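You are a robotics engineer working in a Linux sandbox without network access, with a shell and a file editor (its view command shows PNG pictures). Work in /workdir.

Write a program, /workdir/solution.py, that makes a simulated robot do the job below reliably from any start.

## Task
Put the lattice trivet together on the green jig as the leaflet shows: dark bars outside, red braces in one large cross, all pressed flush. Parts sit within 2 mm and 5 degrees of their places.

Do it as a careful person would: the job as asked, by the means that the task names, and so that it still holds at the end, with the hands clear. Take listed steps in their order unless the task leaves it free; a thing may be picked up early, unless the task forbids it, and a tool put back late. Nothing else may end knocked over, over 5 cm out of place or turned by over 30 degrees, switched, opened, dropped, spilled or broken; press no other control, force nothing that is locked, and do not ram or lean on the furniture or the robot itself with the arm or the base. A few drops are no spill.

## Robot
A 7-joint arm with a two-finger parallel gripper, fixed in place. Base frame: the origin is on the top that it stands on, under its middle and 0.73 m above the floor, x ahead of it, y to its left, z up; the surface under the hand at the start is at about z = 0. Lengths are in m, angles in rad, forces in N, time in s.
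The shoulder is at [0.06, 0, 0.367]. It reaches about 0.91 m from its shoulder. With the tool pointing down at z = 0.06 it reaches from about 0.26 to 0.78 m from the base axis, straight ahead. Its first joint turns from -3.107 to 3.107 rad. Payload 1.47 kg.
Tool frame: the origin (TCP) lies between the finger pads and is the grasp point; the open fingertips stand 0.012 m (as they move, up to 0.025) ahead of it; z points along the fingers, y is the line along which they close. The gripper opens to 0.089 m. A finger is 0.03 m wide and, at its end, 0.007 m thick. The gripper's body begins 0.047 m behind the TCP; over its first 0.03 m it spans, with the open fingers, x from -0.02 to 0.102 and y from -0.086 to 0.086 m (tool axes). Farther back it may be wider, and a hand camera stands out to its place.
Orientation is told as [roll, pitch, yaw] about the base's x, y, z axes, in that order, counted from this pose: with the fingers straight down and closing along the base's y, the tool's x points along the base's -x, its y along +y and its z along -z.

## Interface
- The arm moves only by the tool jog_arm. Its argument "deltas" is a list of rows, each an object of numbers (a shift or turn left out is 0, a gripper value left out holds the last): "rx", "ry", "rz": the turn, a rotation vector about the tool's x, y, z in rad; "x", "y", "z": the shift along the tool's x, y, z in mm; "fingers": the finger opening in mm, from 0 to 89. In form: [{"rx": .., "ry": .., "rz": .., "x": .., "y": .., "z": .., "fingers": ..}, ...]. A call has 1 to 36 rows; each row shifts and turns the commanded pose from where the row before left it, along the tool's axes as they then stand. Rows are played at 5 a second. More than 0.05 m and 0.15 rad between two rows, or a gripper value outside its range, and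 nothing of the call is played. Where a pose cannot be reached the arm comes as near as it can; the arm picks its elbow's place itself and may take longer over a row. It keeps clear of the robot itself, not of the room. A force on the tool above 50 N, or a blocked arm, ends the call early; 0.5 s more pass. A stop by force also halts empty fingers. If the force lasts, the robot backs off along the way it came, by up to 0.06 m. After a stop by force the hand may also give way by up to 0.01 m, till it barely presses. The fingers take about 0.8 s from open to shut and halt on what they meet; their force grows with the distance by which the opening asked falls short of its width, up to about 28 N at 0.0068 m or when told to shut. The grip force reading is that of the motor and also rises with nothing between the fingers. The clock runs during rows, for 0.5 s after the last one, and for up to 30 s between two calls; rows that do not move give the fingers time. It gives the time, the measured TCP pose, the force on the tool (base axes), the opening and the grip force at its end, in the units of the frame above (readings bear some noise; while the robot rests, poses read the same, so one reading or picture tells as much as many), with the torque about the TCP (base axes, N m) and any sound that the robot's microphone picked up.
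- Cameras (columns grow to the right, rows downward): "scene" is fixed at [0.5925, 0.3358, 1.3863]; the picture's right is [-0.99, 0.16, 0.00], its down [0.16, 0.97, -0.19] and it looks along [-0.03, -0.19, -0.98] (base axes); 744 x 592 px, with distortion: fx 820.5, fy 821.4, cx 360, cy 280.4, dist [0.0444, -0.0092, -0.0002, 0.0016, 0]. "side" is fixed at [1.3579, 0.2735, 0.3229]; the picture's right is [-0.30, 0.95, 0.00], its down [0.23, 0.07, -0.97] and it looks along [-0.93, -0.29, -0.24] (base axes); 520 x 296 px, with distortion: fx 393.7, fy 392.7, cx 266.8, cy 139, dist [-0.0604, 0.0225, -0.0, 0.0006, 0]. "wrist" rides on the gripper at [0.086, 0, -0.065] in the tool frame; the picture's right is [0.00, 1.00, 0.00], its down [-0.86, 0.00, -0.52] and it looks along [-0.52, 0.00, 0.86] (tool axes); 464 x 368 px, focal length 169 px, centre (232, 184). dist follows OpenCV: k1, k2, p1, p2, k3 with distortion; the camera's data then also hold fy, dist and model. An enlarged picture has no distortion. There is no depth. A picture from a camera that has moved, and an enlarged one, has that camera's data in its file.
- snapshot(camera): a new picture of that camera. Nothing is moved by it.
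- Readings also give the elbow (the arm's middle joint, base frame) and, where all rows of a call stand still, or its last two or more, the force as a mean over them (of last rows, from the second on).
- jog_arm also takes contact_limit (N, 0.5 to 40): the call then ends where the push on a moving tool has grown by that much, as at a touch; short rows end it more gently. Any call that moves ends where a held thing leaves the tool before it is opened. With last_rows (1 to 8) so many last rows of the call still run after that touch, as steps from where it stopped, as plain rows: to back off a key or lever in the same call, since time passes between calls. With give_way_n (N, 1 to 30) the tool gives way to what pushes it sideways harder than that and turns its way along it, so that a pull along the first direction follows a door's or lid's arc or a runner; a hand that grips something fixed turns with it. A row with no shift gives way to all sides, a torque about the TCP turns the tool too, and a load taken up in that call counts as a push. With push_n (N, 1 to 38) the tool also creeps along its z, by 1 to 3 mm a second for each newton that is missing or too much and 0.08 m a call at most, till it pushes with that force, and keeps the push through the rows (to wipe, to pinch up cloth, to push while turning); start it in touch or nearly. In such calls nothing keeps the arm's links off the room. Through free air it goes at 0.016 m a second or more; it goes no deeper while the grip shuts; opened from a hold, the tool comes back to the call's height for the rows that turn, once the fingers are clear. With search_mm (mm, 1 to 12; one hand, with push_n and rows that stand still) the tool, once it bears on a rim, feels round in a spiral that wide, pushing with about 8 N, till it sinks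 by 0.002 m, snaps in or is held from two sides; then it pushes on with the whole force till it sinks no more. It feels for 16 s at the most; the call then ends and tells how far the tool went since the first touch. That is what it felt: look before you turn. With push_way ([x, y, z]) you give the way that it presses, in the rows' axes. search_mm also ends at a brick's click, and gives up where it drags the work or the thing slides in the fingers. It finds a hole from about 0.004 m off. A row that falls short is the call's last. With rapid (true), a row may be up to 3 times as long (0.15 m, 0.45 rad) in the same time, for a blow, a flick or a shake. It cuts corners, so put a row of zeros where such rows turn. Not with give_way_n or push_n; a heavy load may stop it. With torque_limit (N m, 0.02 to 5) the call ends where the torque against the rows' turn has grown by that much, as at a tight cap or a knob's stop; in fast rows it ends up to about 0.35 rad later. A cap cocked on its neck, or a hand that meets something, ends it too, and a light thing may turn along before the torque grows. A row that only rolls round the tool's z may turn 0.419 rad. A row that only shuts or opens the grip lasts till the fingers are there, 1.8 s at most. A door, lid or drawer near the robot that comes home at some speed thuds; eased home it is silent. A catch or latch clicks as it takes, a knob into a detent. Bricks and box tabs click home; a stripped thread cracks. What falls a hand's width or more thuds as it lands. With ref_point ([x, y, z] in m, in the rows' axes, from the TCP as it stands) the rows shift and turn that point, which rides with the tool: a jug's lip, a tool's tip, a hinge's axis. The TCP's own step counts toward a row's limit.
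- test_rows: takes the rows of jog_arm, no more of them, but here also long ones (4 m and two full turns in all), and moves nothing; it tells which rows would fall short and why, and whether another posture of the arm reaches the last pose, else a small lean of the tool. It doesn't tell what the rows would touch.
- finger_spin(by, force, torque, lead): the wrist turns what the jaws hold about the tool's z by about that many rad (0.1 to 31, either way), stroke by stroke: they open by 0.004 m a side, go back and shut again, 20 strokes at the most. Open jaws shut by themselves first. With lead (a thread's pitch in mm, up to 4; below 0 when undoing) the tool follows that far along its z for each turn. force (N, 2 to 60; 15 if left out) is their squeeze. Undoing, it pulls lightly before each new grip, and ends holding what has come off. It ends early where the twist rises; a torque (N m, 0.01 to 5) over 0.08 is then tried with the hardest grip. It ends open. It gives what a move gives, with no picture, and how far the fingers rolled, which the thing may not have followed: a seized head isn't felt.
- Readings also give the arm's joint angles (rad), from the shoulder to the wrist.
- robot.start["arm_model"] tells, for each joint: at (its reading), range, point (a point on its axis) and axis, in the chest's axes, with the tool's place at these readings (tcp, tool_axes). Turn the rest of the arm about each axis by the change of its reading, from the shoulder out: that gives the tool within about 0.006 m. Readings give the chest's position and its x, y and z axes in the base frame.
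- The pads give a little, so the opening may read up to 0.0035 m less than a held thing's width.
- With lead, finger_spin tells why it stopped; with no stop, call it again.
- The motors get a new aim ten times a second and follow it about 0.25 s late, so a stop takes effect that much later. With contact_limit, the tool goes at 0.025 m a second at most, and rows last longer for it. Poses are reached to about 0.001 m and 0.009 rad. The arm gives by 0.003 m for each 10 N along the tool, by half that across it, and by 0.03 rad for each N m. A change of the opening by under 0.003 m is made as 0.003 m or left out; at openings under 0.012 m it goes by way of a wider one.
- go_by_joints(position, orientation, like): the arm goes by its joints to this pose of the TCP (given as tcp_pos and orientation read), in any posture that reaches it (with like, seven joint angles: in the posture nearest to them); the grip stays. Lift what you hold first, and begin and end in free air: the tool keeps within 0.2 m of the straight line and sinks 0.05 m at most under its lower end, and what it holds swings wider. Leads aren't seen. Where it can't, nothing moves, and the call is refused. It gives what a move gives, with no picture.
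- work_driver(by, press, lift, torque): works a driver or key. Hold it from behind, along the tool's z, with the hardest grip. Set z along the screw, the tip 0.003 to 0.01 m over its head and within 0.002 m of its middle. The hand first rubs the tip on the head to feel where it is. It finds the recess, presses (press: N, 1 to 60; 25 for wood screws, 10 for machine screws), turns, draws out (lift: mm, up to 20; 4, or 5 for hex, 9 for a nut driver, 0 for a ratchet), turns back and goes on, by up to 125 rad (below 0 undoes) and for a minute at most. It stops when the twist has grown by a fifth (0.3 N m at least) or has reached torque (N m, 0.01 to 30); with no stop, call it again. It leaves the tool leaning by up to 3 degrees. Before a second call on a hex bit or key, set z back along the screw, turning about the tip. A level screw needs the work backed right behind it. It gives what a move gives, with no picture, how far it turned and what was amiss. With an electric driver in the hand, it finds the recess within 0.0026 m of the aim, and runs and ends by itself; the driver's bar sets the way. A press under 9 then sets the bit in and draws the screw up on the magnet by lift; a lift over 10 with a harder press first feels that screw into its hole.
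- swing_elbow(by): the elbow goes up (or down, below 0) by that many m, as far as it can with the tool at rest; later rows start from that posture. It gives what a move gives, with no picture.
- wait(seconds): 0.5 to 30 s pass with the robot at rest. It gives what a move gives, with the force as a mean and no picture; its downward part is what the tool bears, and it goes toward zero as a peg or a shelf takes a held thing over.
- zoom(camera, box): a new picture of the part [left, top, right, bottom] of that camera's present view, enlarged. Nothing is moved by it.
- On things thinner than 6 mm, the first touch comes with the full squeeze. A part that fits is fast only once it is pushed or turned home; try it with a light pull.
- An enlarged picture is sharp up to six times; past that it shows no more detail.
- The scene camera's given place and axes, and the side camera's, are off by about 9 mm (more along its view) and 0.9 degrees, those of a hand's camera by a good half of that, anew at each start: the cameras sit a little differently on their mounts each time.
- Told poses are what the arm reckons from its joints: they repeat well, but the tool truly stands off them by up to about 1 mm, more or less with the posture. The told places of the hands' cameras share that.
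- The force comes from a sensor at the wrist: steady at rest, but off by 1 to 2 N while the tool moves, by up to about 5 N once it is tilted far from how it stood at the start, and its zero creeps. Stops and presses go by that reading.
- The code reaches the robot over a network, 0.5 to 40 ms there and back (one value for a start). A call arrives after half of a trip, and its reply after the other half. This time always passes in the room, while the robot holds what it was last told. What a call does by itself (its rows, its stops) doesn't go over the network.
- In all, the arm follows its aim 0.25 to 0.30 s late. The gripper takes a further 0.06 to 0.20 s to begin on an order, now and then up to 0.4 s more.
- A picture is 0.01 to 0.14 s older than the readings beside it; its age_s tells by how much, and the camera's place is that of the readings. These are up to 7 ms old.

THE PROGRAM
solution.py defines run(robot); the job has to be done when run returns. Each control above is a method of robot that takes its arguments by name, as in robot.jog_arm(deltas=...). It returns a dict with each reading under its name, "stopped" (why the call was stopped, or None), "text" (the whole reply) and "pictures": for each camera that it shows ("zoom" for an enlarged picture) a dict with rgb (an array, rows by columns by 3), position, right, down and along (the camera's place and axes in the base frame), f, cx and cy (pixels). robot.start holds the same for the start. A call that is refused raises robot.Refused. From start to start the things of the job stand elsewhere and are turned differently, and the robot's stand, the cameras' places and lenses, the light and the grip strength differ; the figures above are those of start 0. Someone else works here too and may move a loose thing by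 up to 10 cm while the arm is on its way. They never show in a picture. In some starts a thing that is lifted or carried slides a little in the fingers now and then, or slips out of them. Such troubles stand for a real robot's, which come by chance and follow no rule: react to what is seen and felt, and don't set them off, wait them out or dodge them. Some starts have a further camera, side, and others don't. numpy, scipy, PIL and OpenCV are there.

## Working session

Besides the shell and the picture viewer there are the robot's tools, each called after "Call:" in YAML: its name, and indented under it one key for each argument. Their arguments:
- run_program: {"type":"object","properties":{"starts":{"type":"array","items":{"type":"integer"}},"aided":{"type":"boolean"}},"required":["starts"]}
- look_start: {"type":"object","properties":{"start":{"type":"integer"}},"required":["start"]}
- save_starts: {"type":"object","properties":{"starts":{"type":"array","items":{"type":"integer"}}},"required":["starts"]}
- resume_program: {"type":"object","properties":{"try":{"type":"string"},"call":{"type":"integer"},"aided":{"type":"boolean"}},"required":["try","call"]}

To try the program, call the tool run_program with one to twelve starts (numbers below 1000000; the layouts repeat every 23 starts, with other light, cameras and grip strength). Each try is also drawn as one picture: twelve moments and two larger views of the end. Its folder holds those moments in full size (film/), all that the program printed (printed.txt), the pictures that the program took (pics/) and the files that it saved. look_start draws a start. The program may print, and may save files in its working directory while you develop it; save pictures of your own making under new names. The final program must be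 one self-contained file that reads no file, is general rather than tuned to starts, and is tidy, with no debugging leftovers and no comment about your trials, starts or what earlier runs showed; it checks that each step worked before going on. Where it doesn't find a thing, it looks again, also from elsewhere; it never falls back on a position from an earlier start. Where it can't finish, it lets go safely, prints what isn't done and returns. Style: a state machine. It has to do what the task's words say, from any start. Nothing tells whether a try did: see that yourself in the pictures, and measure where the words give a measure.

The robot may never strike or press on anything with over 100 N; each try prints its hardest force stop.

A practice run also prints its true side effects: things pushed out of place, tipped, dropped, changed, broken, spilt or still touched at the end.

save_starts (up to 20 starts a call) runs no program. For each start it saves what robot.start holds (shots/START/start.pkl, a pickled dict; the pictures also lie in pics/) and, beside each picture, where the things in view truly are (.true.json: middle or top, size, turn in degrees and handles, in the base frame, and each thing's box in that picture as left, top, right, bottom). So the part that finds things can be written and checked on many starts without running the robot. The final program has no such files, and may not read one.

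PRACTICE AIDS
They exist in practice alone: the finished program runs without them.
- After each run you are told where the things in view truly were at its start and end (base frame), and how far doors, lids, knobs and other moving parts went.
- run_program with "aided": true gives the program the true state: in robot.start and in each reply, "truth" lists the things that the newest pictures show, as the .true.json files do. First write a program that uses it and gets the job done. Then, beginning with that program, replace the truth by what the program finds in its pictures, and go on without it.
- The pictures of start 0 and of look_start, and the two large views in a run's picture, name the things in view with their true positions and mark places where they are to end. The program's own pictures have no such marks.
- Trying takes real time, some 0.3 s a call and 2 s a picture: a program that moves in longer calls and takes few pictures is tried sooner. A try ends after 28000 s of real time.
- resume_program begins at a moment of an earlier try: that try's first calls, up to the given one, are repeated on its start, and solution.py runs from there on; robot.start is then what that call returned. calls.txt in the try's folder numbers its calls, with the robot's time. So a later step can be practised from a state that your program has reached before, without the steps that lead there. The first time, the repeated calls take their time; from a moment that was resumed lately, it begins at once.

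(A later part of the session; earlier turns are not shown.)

```bash
cd /workdir && grep -n "def rolls_over" -A70 src/5_hand.py && cat tail_roll.py
```

```text
67:def rolls_over(part, wanted):
68-    """The ways to stand up a part that lies on its side: a lengthwise grasp and the tool's poses after it.
69-
70-    The fingers take a brace by its ends and a bar by its middle tooth, and turn it over the edge
71-    on which it lies. A bar whose teeth must go down is taken with just the fingers' corners.
72-    """
73-    notches_up = wanted.pose[2, 2] > 0
74-    ways = [1] if part.shape is BAR else [1, -1] if part.shape is PLAIN_BRACE else [1 if notches_up else -1]
75-    lean, turn, corner = (1.1, -1.17, (7.0, 0, 8.45)) if part.shape is BAR and not notches_up else (0, 1.2, (1.2, 0, 0))
76-    width = MIDDLE_TOOTH if part.shape is BAR else part.shape.size[0]
77-    opening = round(width) + 6
78-    for way in ways:
79-        x, y, _ = way * part.pose[:3, 2]
80-        base = level(*part.place[:2], lowest([part]), np.arctan2(y, x))
81-        tool = base @ frame(corner, (0, -lean, 0)) @ DOWN @ frame((15, 0, -tip_length(opening)))
82-        edge = base @ frame((-np.sign(turn) * HEIGHT / 2, 0, 0))
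83-        turned = [shifted(edge @ frame(turn=(0, -angle, 0)) @ inverse(edge) @ tool, (0, 0, 3))
84-                  for angle in np.linspace(0, turn, 13)]
85-        leaning = turned[-1] if turn > 0 else tool
86-        outward = (part.place - SHOULDER) * (1, 1, 0)
87-        if all(map(in_reach, turned)) and leaning[:3, 2] @ outward < 0.3 * norm(outward):
88-            yield Grasp(tool, width, opening, True), turned
89-
90-
91-def rakes(part):
92-    """The ways to draw a part toward easier reach with the shut, slanted fingers: a pose and a direction."""
93-    def strain(place):
94-        return abs(norm((place - SHOULDER)[:2]) - EASY_RADIUS)
95-
96-    _, breadth, height = part.extent
97-    shifts = (0, 30, -30, 60, -60, 82, -82) if part.shape is BAR else (0,)
98-    for stretch, shift, lean, pitch, flip in product(
99-            (EASY_STRETCH, 644, FULL_STRETCH), shifts, (0.62, 0.75, 0.88), (0, 0.25, -0.25), (np.eye(4), HALF_TURN)):
100-        base = part.flat @ flip
101-        if strain(base[:3, 3] + 50 * base[:3, 1]) < strain(base[:3, 3]) - 15:
102-            corner = (shift, -breadth / 2 - 3.5 - 4.5 * np.tan(lean), height / 2 - 4.5)
103-            axes = base @ frame(corner, (-lean, 0, 0)) @ frame(turn=(0, pitch, 0))
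104-            tool = axes @ frame((0, -7, tip_length(0))) @ DOWN
105-            for pose in by_roll([tool, tool @ HALF_TURN], stretch):
106-                yield pose, base[:3, 1]
107-
108-
109-def touches(part):
110-    """The poses in which the shut fingertips rest on top of a part, upright or slanted for more reach."""
111-    azimuth = polar(part.flat @ DOWN)[1]
112-    tangent = np.array([np.sin(azimuth), -np.cos(azimuth), 0])
113-    length, breadth, height = part.extent
114-    tip = np.array(list(product((-15, 15), (-7, 7), [tip_length(0)])))
115-    for stretch, along, lean, across in product((EASY_STRETCH, FULL_STRETCH), (0, 0.28, -0.28, 0.45, -0.45),
116-                                                (0, 0.35, 0.62, 0.75, 0.88, -0.35), (0, 0.25, -0.25)):
117-        spot = apply(part.upright, (along * length, across * breadth, height / 2))
118-        poses = []
119-        for quarters in range(4):
120-            heading = (azimuth if lean else heading_of(part.pose)) + quarters * np.pi / 2
121-            axes = frame(turn=lean * tangent) @ level(0, 0, 0, heading) @ DOWN
122-            corners = apply(axes, tip)
123-            poses.append(shifted(axes, spot - corners[corners[:, 2] < corners[:, 2].min() + 0.1].mean(0)))
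124-        yield from by_roll(poses, stretch)
125-
126-
127-class Handler:
128-    """Takes parts off the bench, sets them down, and keeps track of the one in the fingers."""
129-
130-    def __init__(self, arm, bench):
131-        self.arm, self.bench = arm, bench
132-        self.held = None
133-        self.tried_grasps, self.bad_places = [], []
134-
135-    @property
136-    def carried(self):
137-        return self.held.at(self.arm.pose @ self.held.pose)

VAR = [dict(turn=-1.28), dict(lean=1.17, turn=-1.3, corner=(7, 0, 9.0)), dict(lean=1.17, turn=-1.26, corner=(7.5, 0, 8.8))]
P = {}
def rolls_over(part, wanted):
    lean, turn, corner = P.get('lean', 1.1), P.get('turn', -1.17), P.get('corner', (7.0, 0, 8.45))
    width, opening = MIDDLE_TOOTH, 45
    x, y, _ = part.pose[:3, 2]
    base = level(*part.place[:2], lowest([part]), np.arctan2(y, x))
    tool = base @ frame(corner, (0, -lean, 0)) @ DOWN @ frame((15, 0, -tip_length(opening)))
    edge = base @ frame((-np.sign(turn) * HEIGHT / 2, 0, 0))
    turned = [shifted(edge @ frame(turn=(0, -angle, 0)) @ inverse(edge) @ tool, (0, 0, 3)) for angle in np.linspace(0, turn, 13)]
    turned = [shifted(p, (0, 0, max(0, base[2, 3] + 3 - lowest(hand_at(p, 40)[:1])))) for p in turned]
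    outward = (part.place - SHOULDER) * (1, 1, 0)
    if all(map(in_reach, turned)) and tool[:3, 2] @ outward < 0.3 * norm(outward):
        yield Grasp(tool, width, opening, True), turned
def main(job, state):
    n, res, last = 0, [[] for _ in VAR], None
    for _ in range(400):
        if state in (job.roll_over, job.insert) and last is not None:
            res[last].append(int(state == job.insert)); print('RES', res); last = None
        if state == job.insert:
            job.handler.set_down(tilt=0.85 * (-1) ** n) or say('no place'); state = job.choose
        if state == job.roll_over:
            if n >= 18: break
            P.clear(); P.update(VAR[n % len(VAR)]); job.handler.tried_grasps = []
        was = state
        try: state = state()
        except Setback as e:
            print('Setback:', e); state = job.recover
            if was == job.roll_over: res[n % len(VAR)].append('x'); n += 1
        if was == job.roll_over and state == job.choose: last = n % len(VAR); n += 1
    say(res)
```

```bash
cd /workdir && cat build.py && cat ed.py && cat l2.sh && wc -l src/*
```

```text
import glob,sys,pickle,zlib,base64
# build.py [dev] [tail.py] [RUN:CALL]
s=''.join(open(f).read() for f in sorted(glob.glob('/workdir/src/[1-8]_*.py')))
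if len(sys.argv)>1:
    s+=open('/workdir/dev_common.py').read()
    for a in sys.argv[1:]:
        if a.endswith('.py'): s+=open(a).read()
        elif ':' in a:
            run,n=a.split(':'); c=pickle.load(open(glob.glob(f'/workdir/runs/{run}*')[0]+'/check.pkl','rb'))[int(n)]
            s+='\nRESUME=%r\n'%base64.b64encode(zlib.compress(pickle.dumps((int(n),c)))).decode()
else: s=''.join(l for l in s.splitlines(True) if '# DEV' not in l)
open('/workdir/solution.py','w').write(s.rstrip()+'\n'); compile(s,'s','exec'); print(len(s.split('\n')),'lines')
def sub(f,a,b,n=1):
    f='/workdir/src/'+f if not f.startswith('/') else f
    s=open(f).read(); assert s.count(a)>=1,(f,a); open(f,'w').write(s.replace(a,b) if n==0 else s.replace(a,b,n))
G,V,A,B,H,F,J='1_geometry.py 2_vision.py 3_arm.py 4_bench.py 5_hand.py 6_fit.py 7_job.py'.split()
sed 's/F \[.*\] w / w /; s/M \[.*q \[/q [/; s/{.mean force.*//' runs/$1*/log.txt | cut -c1-220
  276 src/1_geometry.py
  374 src/2_vision.py
  170 src/3_arm.py
  326 src/4_bench.py
  363 src/5_hand.py
  172 src/6_fit.py
  229 src/7_job.py
 1910 total
```

```bash
cd /workdir && cat src/1_geometry.py src/3_arm.py
```

```text
"""Put the lattice trivet together on the green jig, in the order of the leaflet.

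Lengths are in mm and poses are 4x4 matrices in the base frame. A part's frame
lies at its middle, with x along it and z toward its notches. The jig's frame
lies on the middle of its plate, with x along the lower bars.
"""
import re
from contextlib import suppress
from dataclasses import dataclass
from functools import cached_property, lru_cache
from itertools import islice, product, takewhile

import cv2
import numpy as np
from scipy.ndimage import gaussian_filter1d
from scipy.spatial.transform import Rotation

PITCH = 52.0
LINES = PITCH * np.array([-1.5, -0.5, 0.5, 1.5])
HEIGHT = 16.0
PLATE = np.array([240.0, 220.0, 12.0])
LEAFLET_WIDTH, LEAFLET_LENGTH, LEAFLET_SLOPE = 425.0, 305.0, np.radians(60)
SHOULDER = np.array([60.0, 0.0, 367.0])
DOWN = np.diag([1.0, -1.0, -1.0, 1.0])
HALF_TURN = np.diag([-1.0, -1.0, 1.0, 1.0])


# ---------------------------------------------------------------- geometry

def frame(xyz=(0, 0, 0), turn=(0, 0, 0)):
    pose = np.eye(4)
    pose[:3, :3] = Rotation.from_rotvec(turn).as_matrix()
    pose[:3, 3] = xyz
    return pose


def level(x, y, z, heading):
    return frame((x, y, z), (0, 0, heading))


def shifted(pose, by):
    return frame(by) @ pose


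def inverse(pose):
    return np.linalg.inv(pose)


def apply(pose, points):
    return np.asarray(points, float) @ pose[:3, :3].T + pose[:3, 3]


def turn_of(pose):
    return Rotation.from_matrix(pose[:3, :3]).as_rotvec()


def heading_of(pose):
    return np.arctan2(pose[1, 0], pose[0, 0])


def wrap(angle):
    return (angle + np.pi) % (2 * np.pi) - np.pi


def norm(vectors):
    return np.linalg.norm(vectors, axis=-1)


def apart(pose, other):
    """The distance between two poses, with 0.01 rad counted as a millimetre."""
    off = inverse(pose) @ other
    return norm(off[:3, 3]) + 100 * norm(turn_of(off))


def prism(outline, low, high, axis):
    """The two caps of a convex outline that is drawn out along an axis."""
    outline = np.array(outline, float)
    return np.array([np.insert(outline, axis, end, axis=1) for end in (low, high)])


def box(x0, x1, y0, y1, z0, z1):
    return prism([(x0, y0), (x1, y0), (x1, y1), (x0, y1)], z0, z1, 2)


def tooth(a, b, base, top, chamfer):
    return [(a, base), (b, base), (b, top - chamfer), (b - chamfer, top),
            (a + chamfer, top), (a, top - chamfer)]


def between_slots(end, slot):
    marks = [-end] + [line + side * slot / 2 for line in LINES for side in (-1, 1)] + [end]
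    return zip(marks[::2], marks[1::2])


class Shape:
    """A union of convex solids, with points strung along their edges."""

    def __init__(self, solids, spacing=3.0, rounding=0.0):
        self.solids, self.rounding = solids, rounding
        self.corners = np.concatenate([solid.reshape(-1, 3) for solid in solids])
        self.size = np.ptp(self.corners, axis=0)
        faces, points, tangents = [], [], []
        for solid in solids:
            ahead = np.roll(solid, -1, axis=1)
            cap = np.cross(solid[0, 1] - solid[0, 0], solid[0, 2] - solid[0, 0])
            normals = np.vstack([np.cross(ahead[0] - solid[0], solid[1] - solid[0]), cap, cap])
            spots = np.vstack([solid[0], solid[:, 0]])
            outward = np.sign(((spots - solid.mean((0, 1))) * normals).sum(1))
            normals *= (outward / norm(normals))[:, None]
            faces.append(np.c_[normals, (normals * spots).sum(1)])
            for a, b in zip(np.vstack([*solid, solid[0]]), np.vstack([*ahead, solid[1]])):
                count = int(norm(b - a) / spacing + 0.1)
                points += [a + (b - a) * (i + 0.5) / count for i in range(count)]
                tangents += [(b - a) / norm(b - a)] * count
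        most = max(map(len, faces))
        self.faces = np.array([np.pad(f, ((0, most - len(f)), (0, 0)), 'edge') for f in faces])
        self.points, self.tangents = np.array(points), np.array(tangents)
        self.skin = np.vstack([self.points, self.corners])

    def cast(self, origin, rays):
        """How far each ray runs till it meets the shape, and the normal there."""
        slope = np.tensordot(rays, self.faces[..., :3], (1, 2))
        slope[np.abs(slope) < 1e-12] = 1e-12
        run = (self.faces[..., 3] - self.faces[..., :3] @ origin) / slope
        entering = np.where(slope < 0, run, -np.inf)
        enter, leave = entering.max(2), np.where(slope > 0, run, np.inf).min(2)
        enter[(enter > leave) | (enter < 0)] = np.inf
        index, solid = np.arange(len(rays)), enter.argmin(1)
        return enter[index, solid], self.faces[solid, entering[index, solid].argmax(1), :3]

    def distance(self, points):
        """How far outside the shape each point lies at least; negative inside."""
        return (np.tensordot(points, self.faces[..., :3], (1, 2)) - self.faces[..., 3]).max(2).min(1)


def bar_shape():
    teeth = [box(a, b, -6, 6, 0, 8) for a, b in between_slots(98, 12.7)]
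    return Shape([box(-98, 98, -6, 6, -8, 0)] + teeth, rounding=0.8)


def brace_shape(notched):
    outline = [(22.8, -5), (27.75, 0), (22.8, 5), (-22.8, 5), (-27.75, 0), (-22.8, -5)]
    if not notched:
        return Shape([prism(outline, -8, 8, 2)], 2.0, 0.8)
    half = np.array(outline[:3] + [(5.3, 5), (5.3, -5)])
    return Shape([prism(outline, -8, 0, 2), prism(half, 0, 8, 2), prism(-half, 0, 8, 2)], 2.0, 0.8)


def jig_shape():
    x, y = PLATE[:2] / 2 - 0.6
    solids = [box(-x, x, -y, y, -PLATE[2], 0)]
    for side in (-1, 1):
        rail = np.array([(98.25, 0), (108.3, 0), (108.3, 6), (99.75, 6), (98.25, 4.5)]) * (side, 1)
        solids.append(prism(rail, -94.05, 94.05, 1))
        solids += [prism(tooth(a, b, 0, 6, 1.5), side * 87.2, side * 97.9, 0)
                   for a, b in between_slots(94.05, 12.5)]
    return Shape(solids)


def leaflet_shape():
    """The leaflet on its stand; the frame lies on its front edge, with y toward the back."""
    back, top = LEAFLET_LENGTH * np.cos(LEAFLET_SLOPE), LEAFLET_LENGTH * np.sin(LEAFLET_SLOPE)
    wedge = [(-6, 0), (back + 40, 0), (back + 40, top + 15), (back - 20, top + 15)]
    return Shape([prism(wedge, -LEAFLET_WIDTH / 2 - 8, LEAFLET_WIDTH / 2 + 8, 0)], 20)


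def tip_length(opening):
    """How far the fingertips stand ahead of the TCP; the fingers swing on 55 mm links."""
    return np.sqrt(55.0 ** 2 - (opening / 2 - 8.9) ** 2) - 30.0


@lru_cache(maxsize=None)
def finger_shape(opening, margin=0.0):
    gap, tip = opening / 2, tip_length(opening)
    solids = []
    for side in (-1, 1):
        for thick, end in ((7, tip), (13, tip - 14)):
            solids.append(box(-15 - margin, 15 + margin, side * (gap - margin / 2),
                              side * (gap + thick + margin), tip - 42, end + margin))
    return Shape(solids, 4.0)


@lru_cache(maxsize=None)
def palm_shape(opening):
    """Knuckles, body, camera and wrist, in the tool frame."""
    gap, tip = opening / 2, tip_length(opening)
    bulge = 57 + 0.33 * opening
    knuckle = np.array([(gap, tip - 40), (gap + 19, tip - 40), (bulge, -54), (bulge, -62), (52, -85), (gap / 2, -85)])
    wrist = [(54 * np.cos(angle), 54 * np.sin(angle)) for angle in np.arange(0.5, 8) * np.pi / 4]
    return Shape([prism(knuckle, -17, 17, 0), prism(knuckle * (-1, 1), -17, 17, 0),
                  prism([(-24, -52), (24, -52), (40, -150), (-40, -150)], -54, 54, 1),
                  box(-62, -36, -22, 22, -135, -90), prism(wrist, -290, -150, 2)], 12.0)


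BAR, PLAIN_BRACE, NOTCHED_BRACE = bar_shape(), brace_shape(False), brace_shape(True)
JIG, LEAFLET = jig_shape(), leaflet_shape()
CAMERA = Shape([box(68, 104, -14, 14, -84, -46)], 12.0)
BEHIND_LEAFLET = Shape([box(-900, 900, 200, 400, 0, 900)], 400)
STAND = Shape([box(-170, 132, -125, 235, 60, 102), box(-10, 126, -66, 66, 0, 440)], 50)


@dataclass(eq=False)
class Body:
    shape: Shape
    pose: np.ndarray
    colour: str = 'other'
    known: bool = False

    @property
    def place(self):
        return self.pose[:3, 3]

    @property
    def corners(self):
        return apply(self.pose, self.shape.corners)

    @property
    def flat(self):
        """The frame at its middle that has x along it and y level."""
        return level(*self.place, heading_of(self.pose)) @ frame(turn=(0, -np.arcsin(self.pose[2, 0]), 0))

    @property
    def quarters(self):
        """By how many quarter turns about its length it lies turned over."""
        return round(np.arctan2(self.pose[2, 1], self.pose[2, 2]) / (np.pi / 2))

    @property
    def upright(self):
        """The frame at its middle that has x along it and z out of its uppermost face."""
        return self.pose @ frame(turn=(-self.quarters * np.pi / 2, 0, 0))

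    @property
    def extent(self):
        """Its length, breadth and height as it lies."""
        return np.ptp(apply(inverse(self.upright), self.corners), axis=0)

    def distance(self, points):
        return self.shape.distance(apply(inverse(self.pose), points))

    def at(self, pose):
        return Body(self.shape, pose, self.colour, self.known)


def cast(bodies, origin, rays):
    """For each ray: the distance to the first body, the normal there and that body's index."""
    runs, normals, hit = np.full(len(rays), 1e6), np.zeros((len(rays), 3)), np.full(len(rays), -1)
    for index, body in enumerate(bodies):
        axes = body.pose[:3, :3]
        run, normal = body.shape.cast((origin - body.place) @ axes, rays @ axes)
        nearer = run < runs
        runs[nearer], normals[nearer], hit[nearer] = run[nearer], normal[nearer] @ axes.T, index
    return runs, normals, hit


def hand_at(pose, opening):
    return [Body(finger_shape(opening), pose), Body(palm_shape(opening), pose), Body(CAMERA, pose)]


def clearance(movers, obstacles, enough=20.0):
    """The least distance between two groups of bodies, as far as it is under `enough`."""
    least = enough
    boxes = [(corners.min(0), corners.max(0)) for corners in (body.corners for body in obstacles)]
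    for mover in movers:
        corners = mover.corners
        low, high = corners.min(0), corners.max(0)
        for obstacle, (other_low, other_high) in zip(obstacles, boxes):
            if max((low - other_high).max(), (other_low - high).max()) < least:
                for a, b in ((mover, obstacle), (obstacle, mover)):
                    least = min(least, a.distance(apply(b.pose, b.shape.skin)).min())
    return least


def lowest(bodies):
    return min(body.corners[:, 2].min() for body in bodies)


# ---------------------------------------------------------------- the arm

ROLL_LIMIT = 2.55
LEAST_STRETCH, EASY_STRETCH, FULL_STRETCH = 145.0, 640.0, 648.0
EMPTY = 4.0


class Setback(Exception):
    """A step has not worked."""


def polar(pose):
    """A tool pose as radius, azimuth, height, roll of the wrist and two angles of lean."""
    x, y = pose[:2, 3] - SHOULDER[:2]
    azimuth = np.arctan2(y, x)
    local = level(0, 0, 0, -azimuth) @ pose
    lean = np.cross((0, 0, -1), local[:3, 2])
    lean *= np.arccos(np.clip(-local[2, 2], -1, 1)) / max(norm(lean), 1e-9)
    return np.array([np.hypot(x, y), azimuth, pose[2, 3], heading_of(frame(turn=-lean) @ local), *lean[:2]])


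def from_polar(radius, azimuth, z, roll=0.0, lean_x=0.0, lean_y=0.0):
    turned = level(*SHOULDER[:2], 0, azimuth)
    return turned @ frame((radius, 0, z), (lean_x, lean_y, 0)) @ level(0, 0, 0, roll) @ DOWN


def wrist_of(pose):
    """Where the wrist lies from the shoulder at a tool pose."""
    axis = pose[:3, 2]
    outward = (pose[:3, 3] - SHOULDER) * (1, 1, 0)
    outward -= axis * (outward @ axis)
    return pose[:3, 3] - 247 * axis - 76 * outward / norm(outward) - SHOULDER


def in_reach(pose, stretch=EASY_STRETCH):
    """Whether the wrist's roll and its distance from the shoulder allow a tool pose."""
    return abs(polar(pose)[3]) < ROLL_LIMIT and LEAST_STRETCH < norm(wrist_of(pose)) < stretch


def straight(start, end, step):
    """Poses on the straight way between two, a row apart."""
    turn = turn_of(inverse(start) @ end)
    count = int(np.ceil(max(norm(end[:3, 3] - start[:3, 3]) / step, norm(turn) / 0.14, 1e-9)))
    return [shifted(start @ frame(turn=t * turn), t * (end[:3, 3] - start[:3, 3]))
            for t in np.arange(1, count + 1) / count]


def rows_along(start, path):
    steps = [inverse(a) @ b for a, b in zip([start] + path, path)]
    return [dict(zip(('x', 'y', 'z', 'rx', 'ry', 'rz'), map(float, np.r_[step[:3, 3], turn_of(step)])))
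            for step in steps]


class Arm:
    """The robot's controls in mm and poses; `aim` is the commanded pose and `pose` the measured one."""

    def __init__(self, robot):
        self.robot = robot
        self.read(robot.start)
        self.aim, self.opening = self.pose, self.width
        self.gripping, self.last_grip = False, self.pose
        self.told_mount = inverse(self.pose) @ told_camera_pose(robot.start['pictures']['wrist'])
        self.mount, self.scene_error = self.told_mount, np.eye(4)
        self.first_pictures = robot.start['pictures']
        self.gains = {name: white_balance(picture['rgb']) for name, picture in self.first_pictures.items()}

    def read(self, reply):
        self.pose = frame(1000 * np.asarray(reply['tcp_pos']))
        self.pose[:3, :3] = Rotation.from_euler('xyz', reply['orientation']).as_matrix() * (-1, 1, -1)
        self.force = np.asarray(reply.get('mean force', reply['wrist_force']), float)
        self.width = 1000 * reply['width']
        self.joints = np.asarray(reply['joint angles'])
        self.stopped = reply['stopped']

    @property
    def twisted(self):
        """Whether the elbow has swung aside or the wrist has turned over."""
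        return max(abs(self.joints[2]), abs(self.joints[4])) > 0.9 or self.joints[5] < 0

    def move(self, *poses, step=40.0, opening=None, rest=2, **limits):
        """Go through the poses on straight lines; tells whether the way was gone to its end."""
        path = [self.aim]
        for pose in poses:
            path += straight(path[-1], pose, step)
        path = path[1:] + path[-1:] * rest
        self.opening = self.opening if opening is None else opening
        for first in range(0, len(path), 36):
            part = path[first:first + 36]
            rows = [dict(row, fingers=float(self.opening)) for row in rows_along(self.aim, part)]
            before = self.pose
            self.read(self.robot.jog_arm(deltas=rows, **limits))
            gripped, self.gripping = self.gripping, self.opening == 0 and self.width > EMPTY
            if gripped and self.opening == 0 and not self.gripping:
                self.aim, self.last_grip = self.pose, self.pose if self.stopped else before
                raise Setback('the part has slipped out of the fingers')
            if self.stopped:
                fine = [p for a, b in zip([self.aim] + part, part) for p in straight(a, b, 0.5)]
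                self.aim = min(fine, key=self.gap)
                if self.gap(self.aim) > 4:
                    self.aim = self.pose
                return False
            self.aim = part[-1]
        return True

    def gap(self, pose):
        return apart(self.pose, pose)

    def travel(self, *poses, **options):
        """A move through free air that has to arrive."""
        arrived = self.move(*poses, **options)
        gap = self.gap(self.aim)
        if gap > 2:
            self.aim = self.pose
        if not arrived or gap > 10:
            raise Setback(f'the arm did not arrive ({self.stopped})')

    def settle(self, pose):
        """Correct the pose finely. The motors ignore small steps, so the way leads over a detour."""
        aim = pose @ inverse(self.pose) @ self.aim
        self.travel(shifted(aim, (0, 0, 4)) @ frame(turn=(0.03, 0, 0)), aim, step=2.0)

    def set_fingers(self, opening):
        self.move(opening=opening, rest=4)

    def try_out(self, path):
        """Whether the arm can follow a whole path, and whether it gets to the last pose."""
        marks = [path[i] for i in np.unique(np.linspace(0, len(path) - 1, 34).round().astype(int))]
        try:
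            verdict = self.robot.test_rows(deltas=rows_along(self.aim, marks))['text'].split('(')[0]
        except self.robot.Refused:
            return False, True
        fine = 'fall short' not in verdict
        return fine, fine or str(len(marks)) not in re.findall(r'\d+', verdict)

    def straighten(self, pose):
        """Go to a pose high in the air with the elbow upright."""
        _, azimuth, _, roll, _, _ = polar(pose)
        orientation = Rotation.from_matrix(pose[:3, :3] * (-1, 1, -1)).as_euler('xyz')
        self.read(self.robot.go_by_joints(position=list(pose[:3, 3] / 1000), orientation=list(orientation),
                                          like=[azimuth, -0.3, 0, 1.7, 0, 1.0, -roll]))
        self.aim = pose if self.gap(pose) < 3 else self.pose

    def lens(self, camera, pose=None):
        """A camera's whole view, without a new picture."""
        return self.view(camera, self.first_pictures[camera], self.pose if pose is None else pose)

    def view(self, camera, picture, pose):
        if camera == 'scene':
            return View(picture, self.gains[camera], self.scene_error, told_camera_pose(picture))
        width = round(self.width)
        hand = [Body(finger_shape(width, 1.5), pose), Body(palm_shape(width), pose)]
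        return View(picture, self.gains[camera], pose, self.mount, hand)

    def look(self, camera, points=None, border=12.0):
        """A picture that is enlarged about the points, with a border in mm."""
        lens = self.lens(camera)
        middle, size = lens.size / 2, lens.size
        if points is not None:
            pixels = np.clip(lens.project(points), 0, lens.size)
            extent = np.ptp(pixels, axis=0) + 2 * border * lens.f / norm(points - lens.eye).min()
            size = lens.size * np.clip((extent / lens.size).max(), 1 / 6, 1)
            middle = np.clip((pixels.min(0) + pixels.max(0)) / 2, size / 2, lens.size - size / 2)
        corners = np.clip(np.r_[middle - size / 2, middle + size / 2], 0, np.tile(lens.size, 2))
        picture = self.robot.zoom(camera=camera, box=[float(c) for c in corners])['pictures']['zoom']
        if camera == 'wrist':
            self.pose = self.pose.copy()
            self.pose[:3, :3] = (told_camera_pose(picture) @ inverse(self.told_mount))[:3, :3]
        return self.view(camera, picture, self.pose)
```

```bash
cd /workdir && cat src/5_hand.py
```

```text
# ---------------------------------------------------------------- taking and setting down

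APPROACH = 34.0
EASY_RADIUS = 480.0
PUSH = 4
MIDDLE_TOOTH = PITCH - 12.7


@dataclass
class Grasp:
    pose: np.ndarray
    width: float
    opening: float
    by_touch: bool = False


def between_fingers(pose):
    """Where a part at this pose in the tool frame comes to be once the fingers have closed on it."""
    normal = pose[:3, np.abs(pose[1, :3]).argmax()]
    turn = np.cross(normal * np.sign(normal[1]), (0, 1, 0))
    squared = frame(turn=turn * np.arcsin(norm(turn)) / max(norm(turn), 1e-9)) @ pose
    squared[:3, 3] = pose[:3, 3] * (1, 0, 1)
    return squared


def by_roll(poses, stretch=EASY_STRETCH):
    """Those tool poses that are in reach, the one with the least roll of the wrist first."""
    return sorted((pose for pose in poses if in_reach(pose, stretch)), key=lambda pose: abs(polar(pose)[3]))


def grasps(part, depth, floors):
    """The grasps that would hold a part, the plainest first; the fingertips stay above one of the `floors`.

    A bar is taken a little off its middle, so that the hand camera sees its near end.
    A brace may also be taken from end to end.
    """
    (length, breadth, height), base = part.extent, part.upright
    shifts = (3, 52, -52, 26, -26, 70, -70, 86, -86) if part.shape is BAR else (0, 8, -8, 16, -16)
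    pitches, rolls = np.arange(-6, 7) * 0.13, np.arange(-5, 6) * 0.095
    ways = [(0.2 * abs(shift - 1) + 50 * (abs(shift) > 60) + 40 * bool(pitch or roll)
             + 80 * abs(pitch) + 150 * abs(roll), shift, 0, pitch, roll, breadth, 3)
            for shift, pitch, roll in product(shifts, pitches[1:-1], rolls)]
    if part.shape is not BAR:
        ways += [(80 + 60 * abs(pitch) + 3 * abs(shift), shift, np.pi / 2, pitch, 0, length, 8 - height / 4)
                 for shift, pitch in product((0, 5, -5, 9, -9, 12, -12), pitches)]
    cost, shift, yaw, pitch, roll, width, least_bite, play, deep, floor, half = np.transpose(
        [(*way, *rest) for way, *rest in product(ways, (12, 8, 5), (depth, 3.6), floors, (0, np.pi))])
    axes = base[:3, :3] @ Rotation.from_euler('ZXY', np.c_[yaw + half, roll, pitch]).as_matrix()
    spots = apply(base, np.c_[shift * np.cos(yaw + half), shift * np.sin(yaw + half), 0 * shift + height / 2 - 5])
    opening, slant = np.round(width + height * np.abs(np.sin(roll))) + play, width / 2 * np.abs(np.sin(roll))
    dip = 15 * np.abs(axes[:, 2, 0]) + (opening / 2 + 7) * np.abs(axes[:, 2, 1])
    wanted, upright = deep - 5 + slant + 15 * np.abs(np.sin(pitch)), np.maximum(axes[:, 2, 2], 0.1)
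    sink = np.minimum(wanted, (spots[:, 2] - floor - 1.5 - dip) / upright)
    bite = np.minimum(deep, sink + 5 - slant)
    wrist_roll = wrap(np.arctan2(axes[:, 1, 0], axes[:, 0, 0]) - polar(part.flat @ DOWN)[1])
    usable = (bite > least_bite) & (upright > 0.6) & ((floor == min(floors)) | (sink < wanted))
    for i in np.argsort(cost - play + 40 * np.maximum(0, 6 - bite) + 0.05 * np.abs(wrist_roll)):
        if usable[i]:
            pose = frame(spots[i] + (tip_length(width[i]) - sink[i]) * axes[i, :, 2])
            pose[:3, :3] = axes[i] @ DOWN[:3, :3]
            if in_reach(pose) and in_reach(shifted(pose, (0, 0, APPROACH)), FULL_STRETCH):
                yield Grasp(pose, width[i], int(opening[i]))


def rolls_over(part, wanted):
    """The ways to stand up a part that lies on its side: a lengthwise grasp and the tool's poses after it.

    The fingers take a brace by its ends and a bar by its middle tooth, and turn it over the edge
    on which it lies. A bar whose teeth must go down is taken with just the fingers' corners.
    """
    notches_up = wanted.pose[2, 2] > 0
    ways = [1] if part.shape is BAR else [1, -1] if part.shape is PLAIN_BRACE else [1 if notches_up else -1]
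    lean, turn, corner = (1.1, -1.17, (7.0, 0, 8.45)) if part.shape is BAR and not notches_up else (0, 1.2, (1.2, 0, 0))
    width = MIDDLE_TOOTH if part.shape is BAR else part.shape.size[0]
    opening = round(width) + 6
    for way in ways:
        x, y, _ = way * part.pose[:3, 2]
        base = level(*part.place[:2], lowest([part]), np.arctan2(y, x))
        tool = base @ frame(corner, (0, -lean, 0)) @ DOWN @ frame((15, 0, -tip_length(opening)))
        edge = base @ frame((-np.sign(turn) * HEIGHT / 2, 0, 0))
        turned = [shifted(edge @ frame(turn=(0, -angle, 0)) @ inverse(edge) @ tool, (0, 0, 3))
                  for angle in np.linspace(0, turn, 13)]
        leaning = turned[-1] if turn > 0 else tool
        outward = (part.place - SHOULDER) * (1, 1, 0)
        if all(map(in_reach, turned)) and leaning[:3, 2] @ outward < 0.3 * norm(outward):
            yield Grasp(tool, width, opening, True), turned


def rakes(part):
    """The ways to draw a part toward easier reach with the shut, slanted fingers: a pose and a direction."""
    def strain(place):
        return abs(norm((place - SHOULDER)[:2]) - EASY_RADIUS)

    _, breadth, height = part.extent
    shifts = (0, 30, -30, 60, -60, 82, -82) if part.shape is BAR else (0,)
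    for stretch, shift, lean, pitch, flip in product(
            (EASY_STRETCH, 644, FULL_STRETCH), shifts, (0.62, 0.75, 0.88), (0, 0.25, -0.25), (np.eye(4), HALF_TURN)):
        base = part.flat @ flip
        if strain(base[:3, 3] + 50 * base[:3, 1]) < strain(base[:3, 3]) - 15:
            corner = (shift, -breadth / 2 - 3.5 - 4.5 * np.tan(lean), height / 2 - 4.5)
            axes = base @ frame(corner, (-lean, 0, 0)) @ frame(turn=(0, pitch, 0))
            tool = axes @ frame((0, -7, tip_length(0))) @ DOWN
            for pose in by_roll([tool, tool @ HALF_TURN], stretch):
                yield pose, base[:3, 1]


def touches(part):
    """The poses in which the shut fingertips rest on top of a part, upright or slanted for more reach."""
    azimuth = polar(part.flat @ DOWN)[1]
    tangent = np.array([np.sin(azimuth), -np.cos(azimuth), 0])
    length, breadth, height = part.extent
    tip = np.array(list(product((-15, 15), (-7, 7), [tip_length(0)])))
    for stretch, along, lean, across in product((EASY_STRETCH, FULL_STRETCH), (0, 0.28, -0.28, 0.45, -0.45),
                                                (0, 0.35, 0.62, 0.75, 0.88, -0.35), (0, 0.25, -0.25)):
        spot = apply(part.upright, (along * length, across * breadth, height / 2))
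        poses = []
        for quarters in range(4):
            heading = (azimuth if lean else heading_of(part.pose)) + quarters * np.pi / 2
            axes = frame(turn=lean * tangent) @ level(0, 0, 0, heading) @ DOWN
            corners = apply(axes, tip)
            poses.append(shifted(axes, spot - corners[corners[:, 2] < corners[:, 2].min() + 0.1].mean(0)))
        yield from by_roll(poses, stretch)


class Handler:
    """Takes parts off the bench, sets them down, and keeps track of the one in the fingers."""

    def __init__(self, arm, bench):
        self.arm, self.bench = arm, bench
        self.held = None
        self.tried_grasps, self.bad_places = [], []

    @property
    def carried(self):
        return self.held.at(self.arm.pose @ self.held.pose)

    def has_room(self, pose, opening, part):
        """Whether the hand fits there; when it leans far to the side, the elbow swings out and needs room too."""
        hand, swing = hand_at(pose, opening), 200 * max(0, abs(polar(pose)[4]) - 0.45)
        return clearance(hand, self.bench.solids(part), 2) > 1.2 and self.bench.is_clear(hand, swing)

    def may_work(self, grasp, part):
        """Whether a grasp has room, and differs from those that have failed since a part was last lifted."""
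        spare = round((grasp.opening - grasp.width - 5) / 2)
        return (all(apart(grasp.pose, pose) > 10 for pose in self.tried_grasps)
                and self.has_room(grasp.pose, grasp.opening + spare, part))

    def approach(self, grasp, then=()):
        """Go to where a grasp begins, if there is a way to it and on through the poses that follow."""
        path = self.bench.route(grasp.pose @ frame((0, 0, -APPROACH)), then=[grasp.pose, *then])
        if path:
            self.tried_grasps.append(grasp.pose)
            self.arm.travel(*path, step=45.0, opening=grasp.opening)
        return bool(path)

    def grip(self, part, grasp):
        """Make sure that the part still lies there, and close the fingers on it."""
        arm, bench, before = self.arm, self.bench, part.flat
        bench.forget(part)
        print('    grasp', polar(grasp.pose), grasp.opening, (inverse(before) @ grasp.pose)[:3, 3])  # DEV
        if not bench.refit(bench.close_ups(part), part, 5):
            raise Setback('the part is not where it was')
        moved = level(*part.place, heading_of(part.pose)) @ inverse(level(*before[:3, 3], heading_of(before)))
        tool = moved @ grasp.pose
        way = np.array([0, 0, -1]) if grasp.by_touch else tool[:3, 2]
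        arm.settle(shifted(tool, -16 * way))
        if grasp.by_touch:
            arm.move(shifted(arm.aim, 18 * way), step=1.0, contact_limit=2.5)
            print('    touch', arm.pose[:3, 3] - tool[:3, 3], arm.stopped is not None)  # DEV
        else:
            arm.move(shifted(arm.aim, 16 * way), step=2.0, contact_limit=6)
        if (tool[:3, 3] - arm.pose[:3, 3]) @ way > 2.5:
            self.let_go(grasp.opening)
            raise Setback('the fingers met something on their way down')
        arm.move(opening=0.0, rest=1)
        if not max(EMPTY, grasp.width - 8) < arm.width < grasp.width + 3:
            self.let_go(grasp.opening)
            raise Setback('the fingers did not close on the part')
        self.held = part.at(between_fingers(inverse(arm.pose) @ part.pose))

    def take(self, part, depth):
        """Grip a part and lift it; False if no grasp fits."""
        arm = self.arm
        floors = (self.bench.ground, self.bench.jig.place[2] + HEIGHT)
        roomy = (grasp for grasp in grasps(part, depth, floors) if self.may_work(grasp, part))
        grasp = next(filter(self.approach, islice(roomy, 30)), None)
        if grasp is None:
            return False
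        self.grip(part, grasp)
        arm.travel(shifted(arm.aim, (0, 0, 6)), shifted(arm.aim, (0, 0, 30)), step=6.0)
        self.tried_grasps = []
        self.measure_held(self.bench.close_ups(self.carried))
        return True

    def let_go(self, opening, retreat=APPROACH, aside=0.0):
        """Open the fingers and draw them back; first `aside`, if the part has yet to settle where they are."""
        self.arm.set_fingers(opening)
        self.held = None
        if aside:
            self.arm.travel(self.arm.aim @ frame((aside, 0, -3)), step=1.5)
        self.arm.travel(self.arm.aim @ frame((0, 0, -retreat)), step=10.0)

    def measure_held(self, views):
        """Find how the part sits in the fingers. Its depth and tilt are only changed when it has clearly slid."""
        others, axes = self.bench.solids(), np.abs(self.held.pose[:3, :3].T)
        loose = np.r_[axes @ (3, 0.5, 3), axes @ (0.002, 0.05, 0.004)]
        tight = np.r_[axes @ (2, 0.5, 0.05), axes @ (0.001, 0.0005, 0.004)]

        def attempt(spread, reaches):
            part = self.carried
            support = fit(views, [part], others, spread, reaches)
            return part, support - 0.3 * (end_support(views, part, others) < 0.55)

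        steady, steady_support = attempt(tight, (3, 1.5, 1, 0.8))
        slid, support = attempt(loose, (4, 2, 1.2, 0.8))
        far = None  # DEV
        if support < 0.72:
            far, far_support = attempt(2.5 * loose, (14, 10, 6, 4, 2, 1.2, 0.8))
            if far_support > support + 0.15:
                slid, support = far, far_support
        along, _, down = ((slid.corners - steady.corners) @ self.arm.pose[:3, :3]).T
        has_moved = down.max() > 2.6 or abs(along.mean()) > 2
        has_slid = has_moved and down.mean() > -1.5 and support > steady_support + 0.03
        d = inverse(self.arm.pose) @ slid.pose  # DEV
        print('    held', 'SLID' if has_slid else 'same', 'far' * (slid is far), round(steady_support, 2), round(support, 2), round(down.max(), 2), 'ends', round(end_support(views, slid, others), 2), d[:3, 3], 'd', (d - self.held.pose)[:3, 3], 1000 * turn_of(d @ inverse(self.held.pose)))  # DEV
        self.held.pose = inverse(self.arm.pose) @ (slid if has_slid else steady).pose

    def resting_places(self, tilt):
        """Poses on bare table, with room all round, where the held part could lie; the nearest first."""
        bench, part = self.bench, self.carried
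        rest = frame(turn=(part.quarters * np.pi / 2 + tilt, 0, 0))
        z = bench.ground - lowest([part.at(rest)])
        middle, roll = polar(bench.over_jig(0))[1], polar(self.arm.aim)[3]
        half = part.shape.size[0] / 2 + 15
        footprint = np.array(list(product(np.linspace(-half, half, 15), (-25, -12, 0, 12, 25), [-z])))
        options = []
        for radius, swing, eighths in product(range(330, 640, 40), np.arange(-1.5, 1.51, 0.1), range(8)):
            pose = from_polar(radius, middle + swing, z, eighths * np.pi / 4) @ DOWN @ rest
            tool, place = pose @ inverse(self.held.pose), pose[:3, 3]
            if in_reach(tool) and all(norm(place - bad) > 100 for bad in self.bad_places):
                _, _, _, new_roll, _, lean_y = polar(tool)
                turn = abs(new_roll - roll) + abs(new_roll) + 15 * max(0, -lean_y - 0.25)
                options.append((norm(place - part.place) + norm(place - bench.jig.place) + 60 * turn, pose))
        for _, pose in sorted(options, key=lambda option: option[0]):
            lying = part.at(pose)
            if (clearance([lying], bench.solids(), 30) > 28 and clearance([lying], bench.furniture, 100) > 90
                    and share(bench.scene_views, apply(lying.flat, footprint), ['table'], bench.furniture[:2]) > 0.95):
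                yield pose

    def set_down(self, suits=None, tilt=0.0):
        """Lay the held part on a free place from which it can be taken plainly.

        With a `tilt` it is stood on its edge, from where it tips onto its side.
        """
        arm, bench = self.arm, self.bench
        places = (pose for pose in self.resting_places(tilt) if suits is None or suits(self.held.at(pose)))
        for pose in islice(places, 25):
            tool = pose @ inverse(self.held.pose)
            roomy = self.has_room(tool, round(arm.width) + 9, None)
            path = roomy and bench.route(shifted(tool, (0, 0, 20)), self.held, then=[tool])
            if path:
                break
        else:
            return False
        arm.travel(*path, step=45.0)
        self.measure_held(bench.close_ups(self.carried))
        tool = pose @ inverse(self.held.pose)
        arm.travel(shifted(tool, (0, 0, 20)), rest=0)
        arm.move(shifted(tool, (0, 0, -5)), step=2.0, contact_limit=4)
        print('    down', arm.pose[2, 3] - tool[2, 3])  # DEV
        if arm.pose[2, 3] - tool[2, 3] > 7 + droop(self.held):
            self.bad_places.append(pose[:3, 3])
            arm.travel(shifted(arm.aim, (0, 0, 25)))
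            raise Setback('the place on the bench is not free')
        bench.loose.append(Body(self.held.shape, pose, self.held.colour, self.held.known and not tilt))
        self.let_go(round(arm.width) + 9)
        return True

    def roomy_rolls(self, part, wanted):
        return [(grasp, turned) for grasp, turned in rolls_over(part, wanted)
                if all(self.has_room(pose, grasp.opening, part) for pose in turned[::4])]

    def can_roll(self, part, wanted):
        return any(self.arm.try_out([shifted(grasp.pose, (0, 0, 120)), *turned])[0]
                   for grasp, turned in self.roomy_rolls(part, wanted))

    def roll_over(self, part, wanted):
        """Stand up a part that lies on its side; False if that cannot be done where it lies."""
        arm = self.arm
        for grasp, turned in self.roomy_rolls(part, wanted):
            if all(apart(grasp.pose, pose) > 3 for pose in self.tried_grasps) and self.approach(grasp, turned):
                self.grip(part, grasp)
                arm.travel(*(arm.aim @ inverse(grasp.pose) @ pose for pose in turned))
                arm.move(shifted(arm.aim, (0, 0, -6)), step=0.5, contact_limit=2)
                print('    rolled', lowest([self.carried]) - self.bench.ground, lowest(hand_at(arm.pose, round(grasp.width))) - self.bench.ground, self.carried.pose[2], arm.stopped is not None)  # DEV
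                self.bench.loose.append(Body(part.shape, self.carried.flat, part.colour))
                leans_on_fingers = turned[-1][2, 2] < grasp.pose[2, 2]
                self.let_go(grasp.opening, aside=9 * leans_on_fingers)
                return True
        return False

    def rake(self, part):
        """Draw a part to where it can be gripped; False if there is no way or no room for that."""
        arm, bench = self.arm, self.bench
        if not bench.is_on_table(part):
            return False
        for pose, way in islice((rake for rake in rakes(part) if self.has_room(rake[0], 0, part)), 30):
            pull = 0
            while pull < 90 and self.has_room(shifted(pose, (pull + 10) * way), 0, part) and clearance(
                    [part.at(shifted(part.pose, (pull + 10) * way))], bench.obstacles(part)) > 14:
                pull += 10
            end = shifted(pose, (pull + 4) * way)
            path = pull >= 20 and bench.route(shifted(pose, (0, 0, 22)), then=[pose, end])
            if path:
                print('    rake', polar(pose), pull)  # DEV
                arm.travel(*path, step=45.0, opening=0.0)
                bench.forget(part)
                arm.move(pose, step=2.0, contact_limit=4)
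                if arm.gap(pose) < 4:
                    arm.move(shifted(arm.aim, (pull + 4) * way), step=5.0, contact_limit=10)
                arm.travel(shifted(arm.aim, (0, 0, 30) - 6 * way), step=10.0)
                return True
        return False

    def way_out(self, part):
        """The shift that takes a part furthest toward free table and easy reach; None if there is none."""
        obstacles = self.bench.obstacles(part)

        def room(shift):
            return clearance([part.at(shifted(part.pose, shift))], obstacles, 30)

        def merit(shift):
            return 2 * room(shift) - max(0, abs(norm((part.place + shift - SHOULDER)[:2]) - EASY_RADIUS) - 120)

        least, shifts = min(room((0, 0, 0)) - 0.5, 14), []
        for angle in heading_of(part.pose) + np.arange(16) * np.pi / 8:
            way = np.outer(np.arange(10, 91, 10), (np.cos(angle), np.sin(angle), 0))
            shifts += list(takewhile(lambda shift: room(shift) > least, way))[1:]
        return max(shifts, key=lambda shift: merit(shift) - 0.1 * norm(shift), default=None)

    def drag(self, part):
        """Slide a part under the fingertips to where it can be gripped; False if there is no way for that."""
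        arm, bench, shift = self.arm, self.bench, self.way_out(part)
        if shift is None or not bench.is_on_table(part):
            return False
        roomy = (pose for pose in touches(part)
                 if all(self.has_room(shifted(pose, t * shift + (0, 0, 1)), 0, part) for t in (0, 0.5, 1)))
        for pose in islice(roomy, 30):
            path = bench.route(shifted(pose, (0, 0, 22)), then=[pose, shifted(pose, shift)])
            if path:
                print('    drag', polar(pose), shift, part.place)  # DEV
                arm.travel(*path, step=45.0, opening=0.0)
                bench.forget(part)
                arm.move(shifted(pose, (0, 0, -4)), step=1.5, contact_limit=3)
                if arm.gap(pose) < 3:
                    arm.move(shifted(arm.aim, shift), step=5.0, contact_limit=12, push_n=PUSH,
                             push_way=list(-arm.aim[2, :3]))
                arm.aim = arm.pose
                arm.travel(shifted(arm.aim, (0, 0, 30)), step=10.0)
                return True
        return False
```

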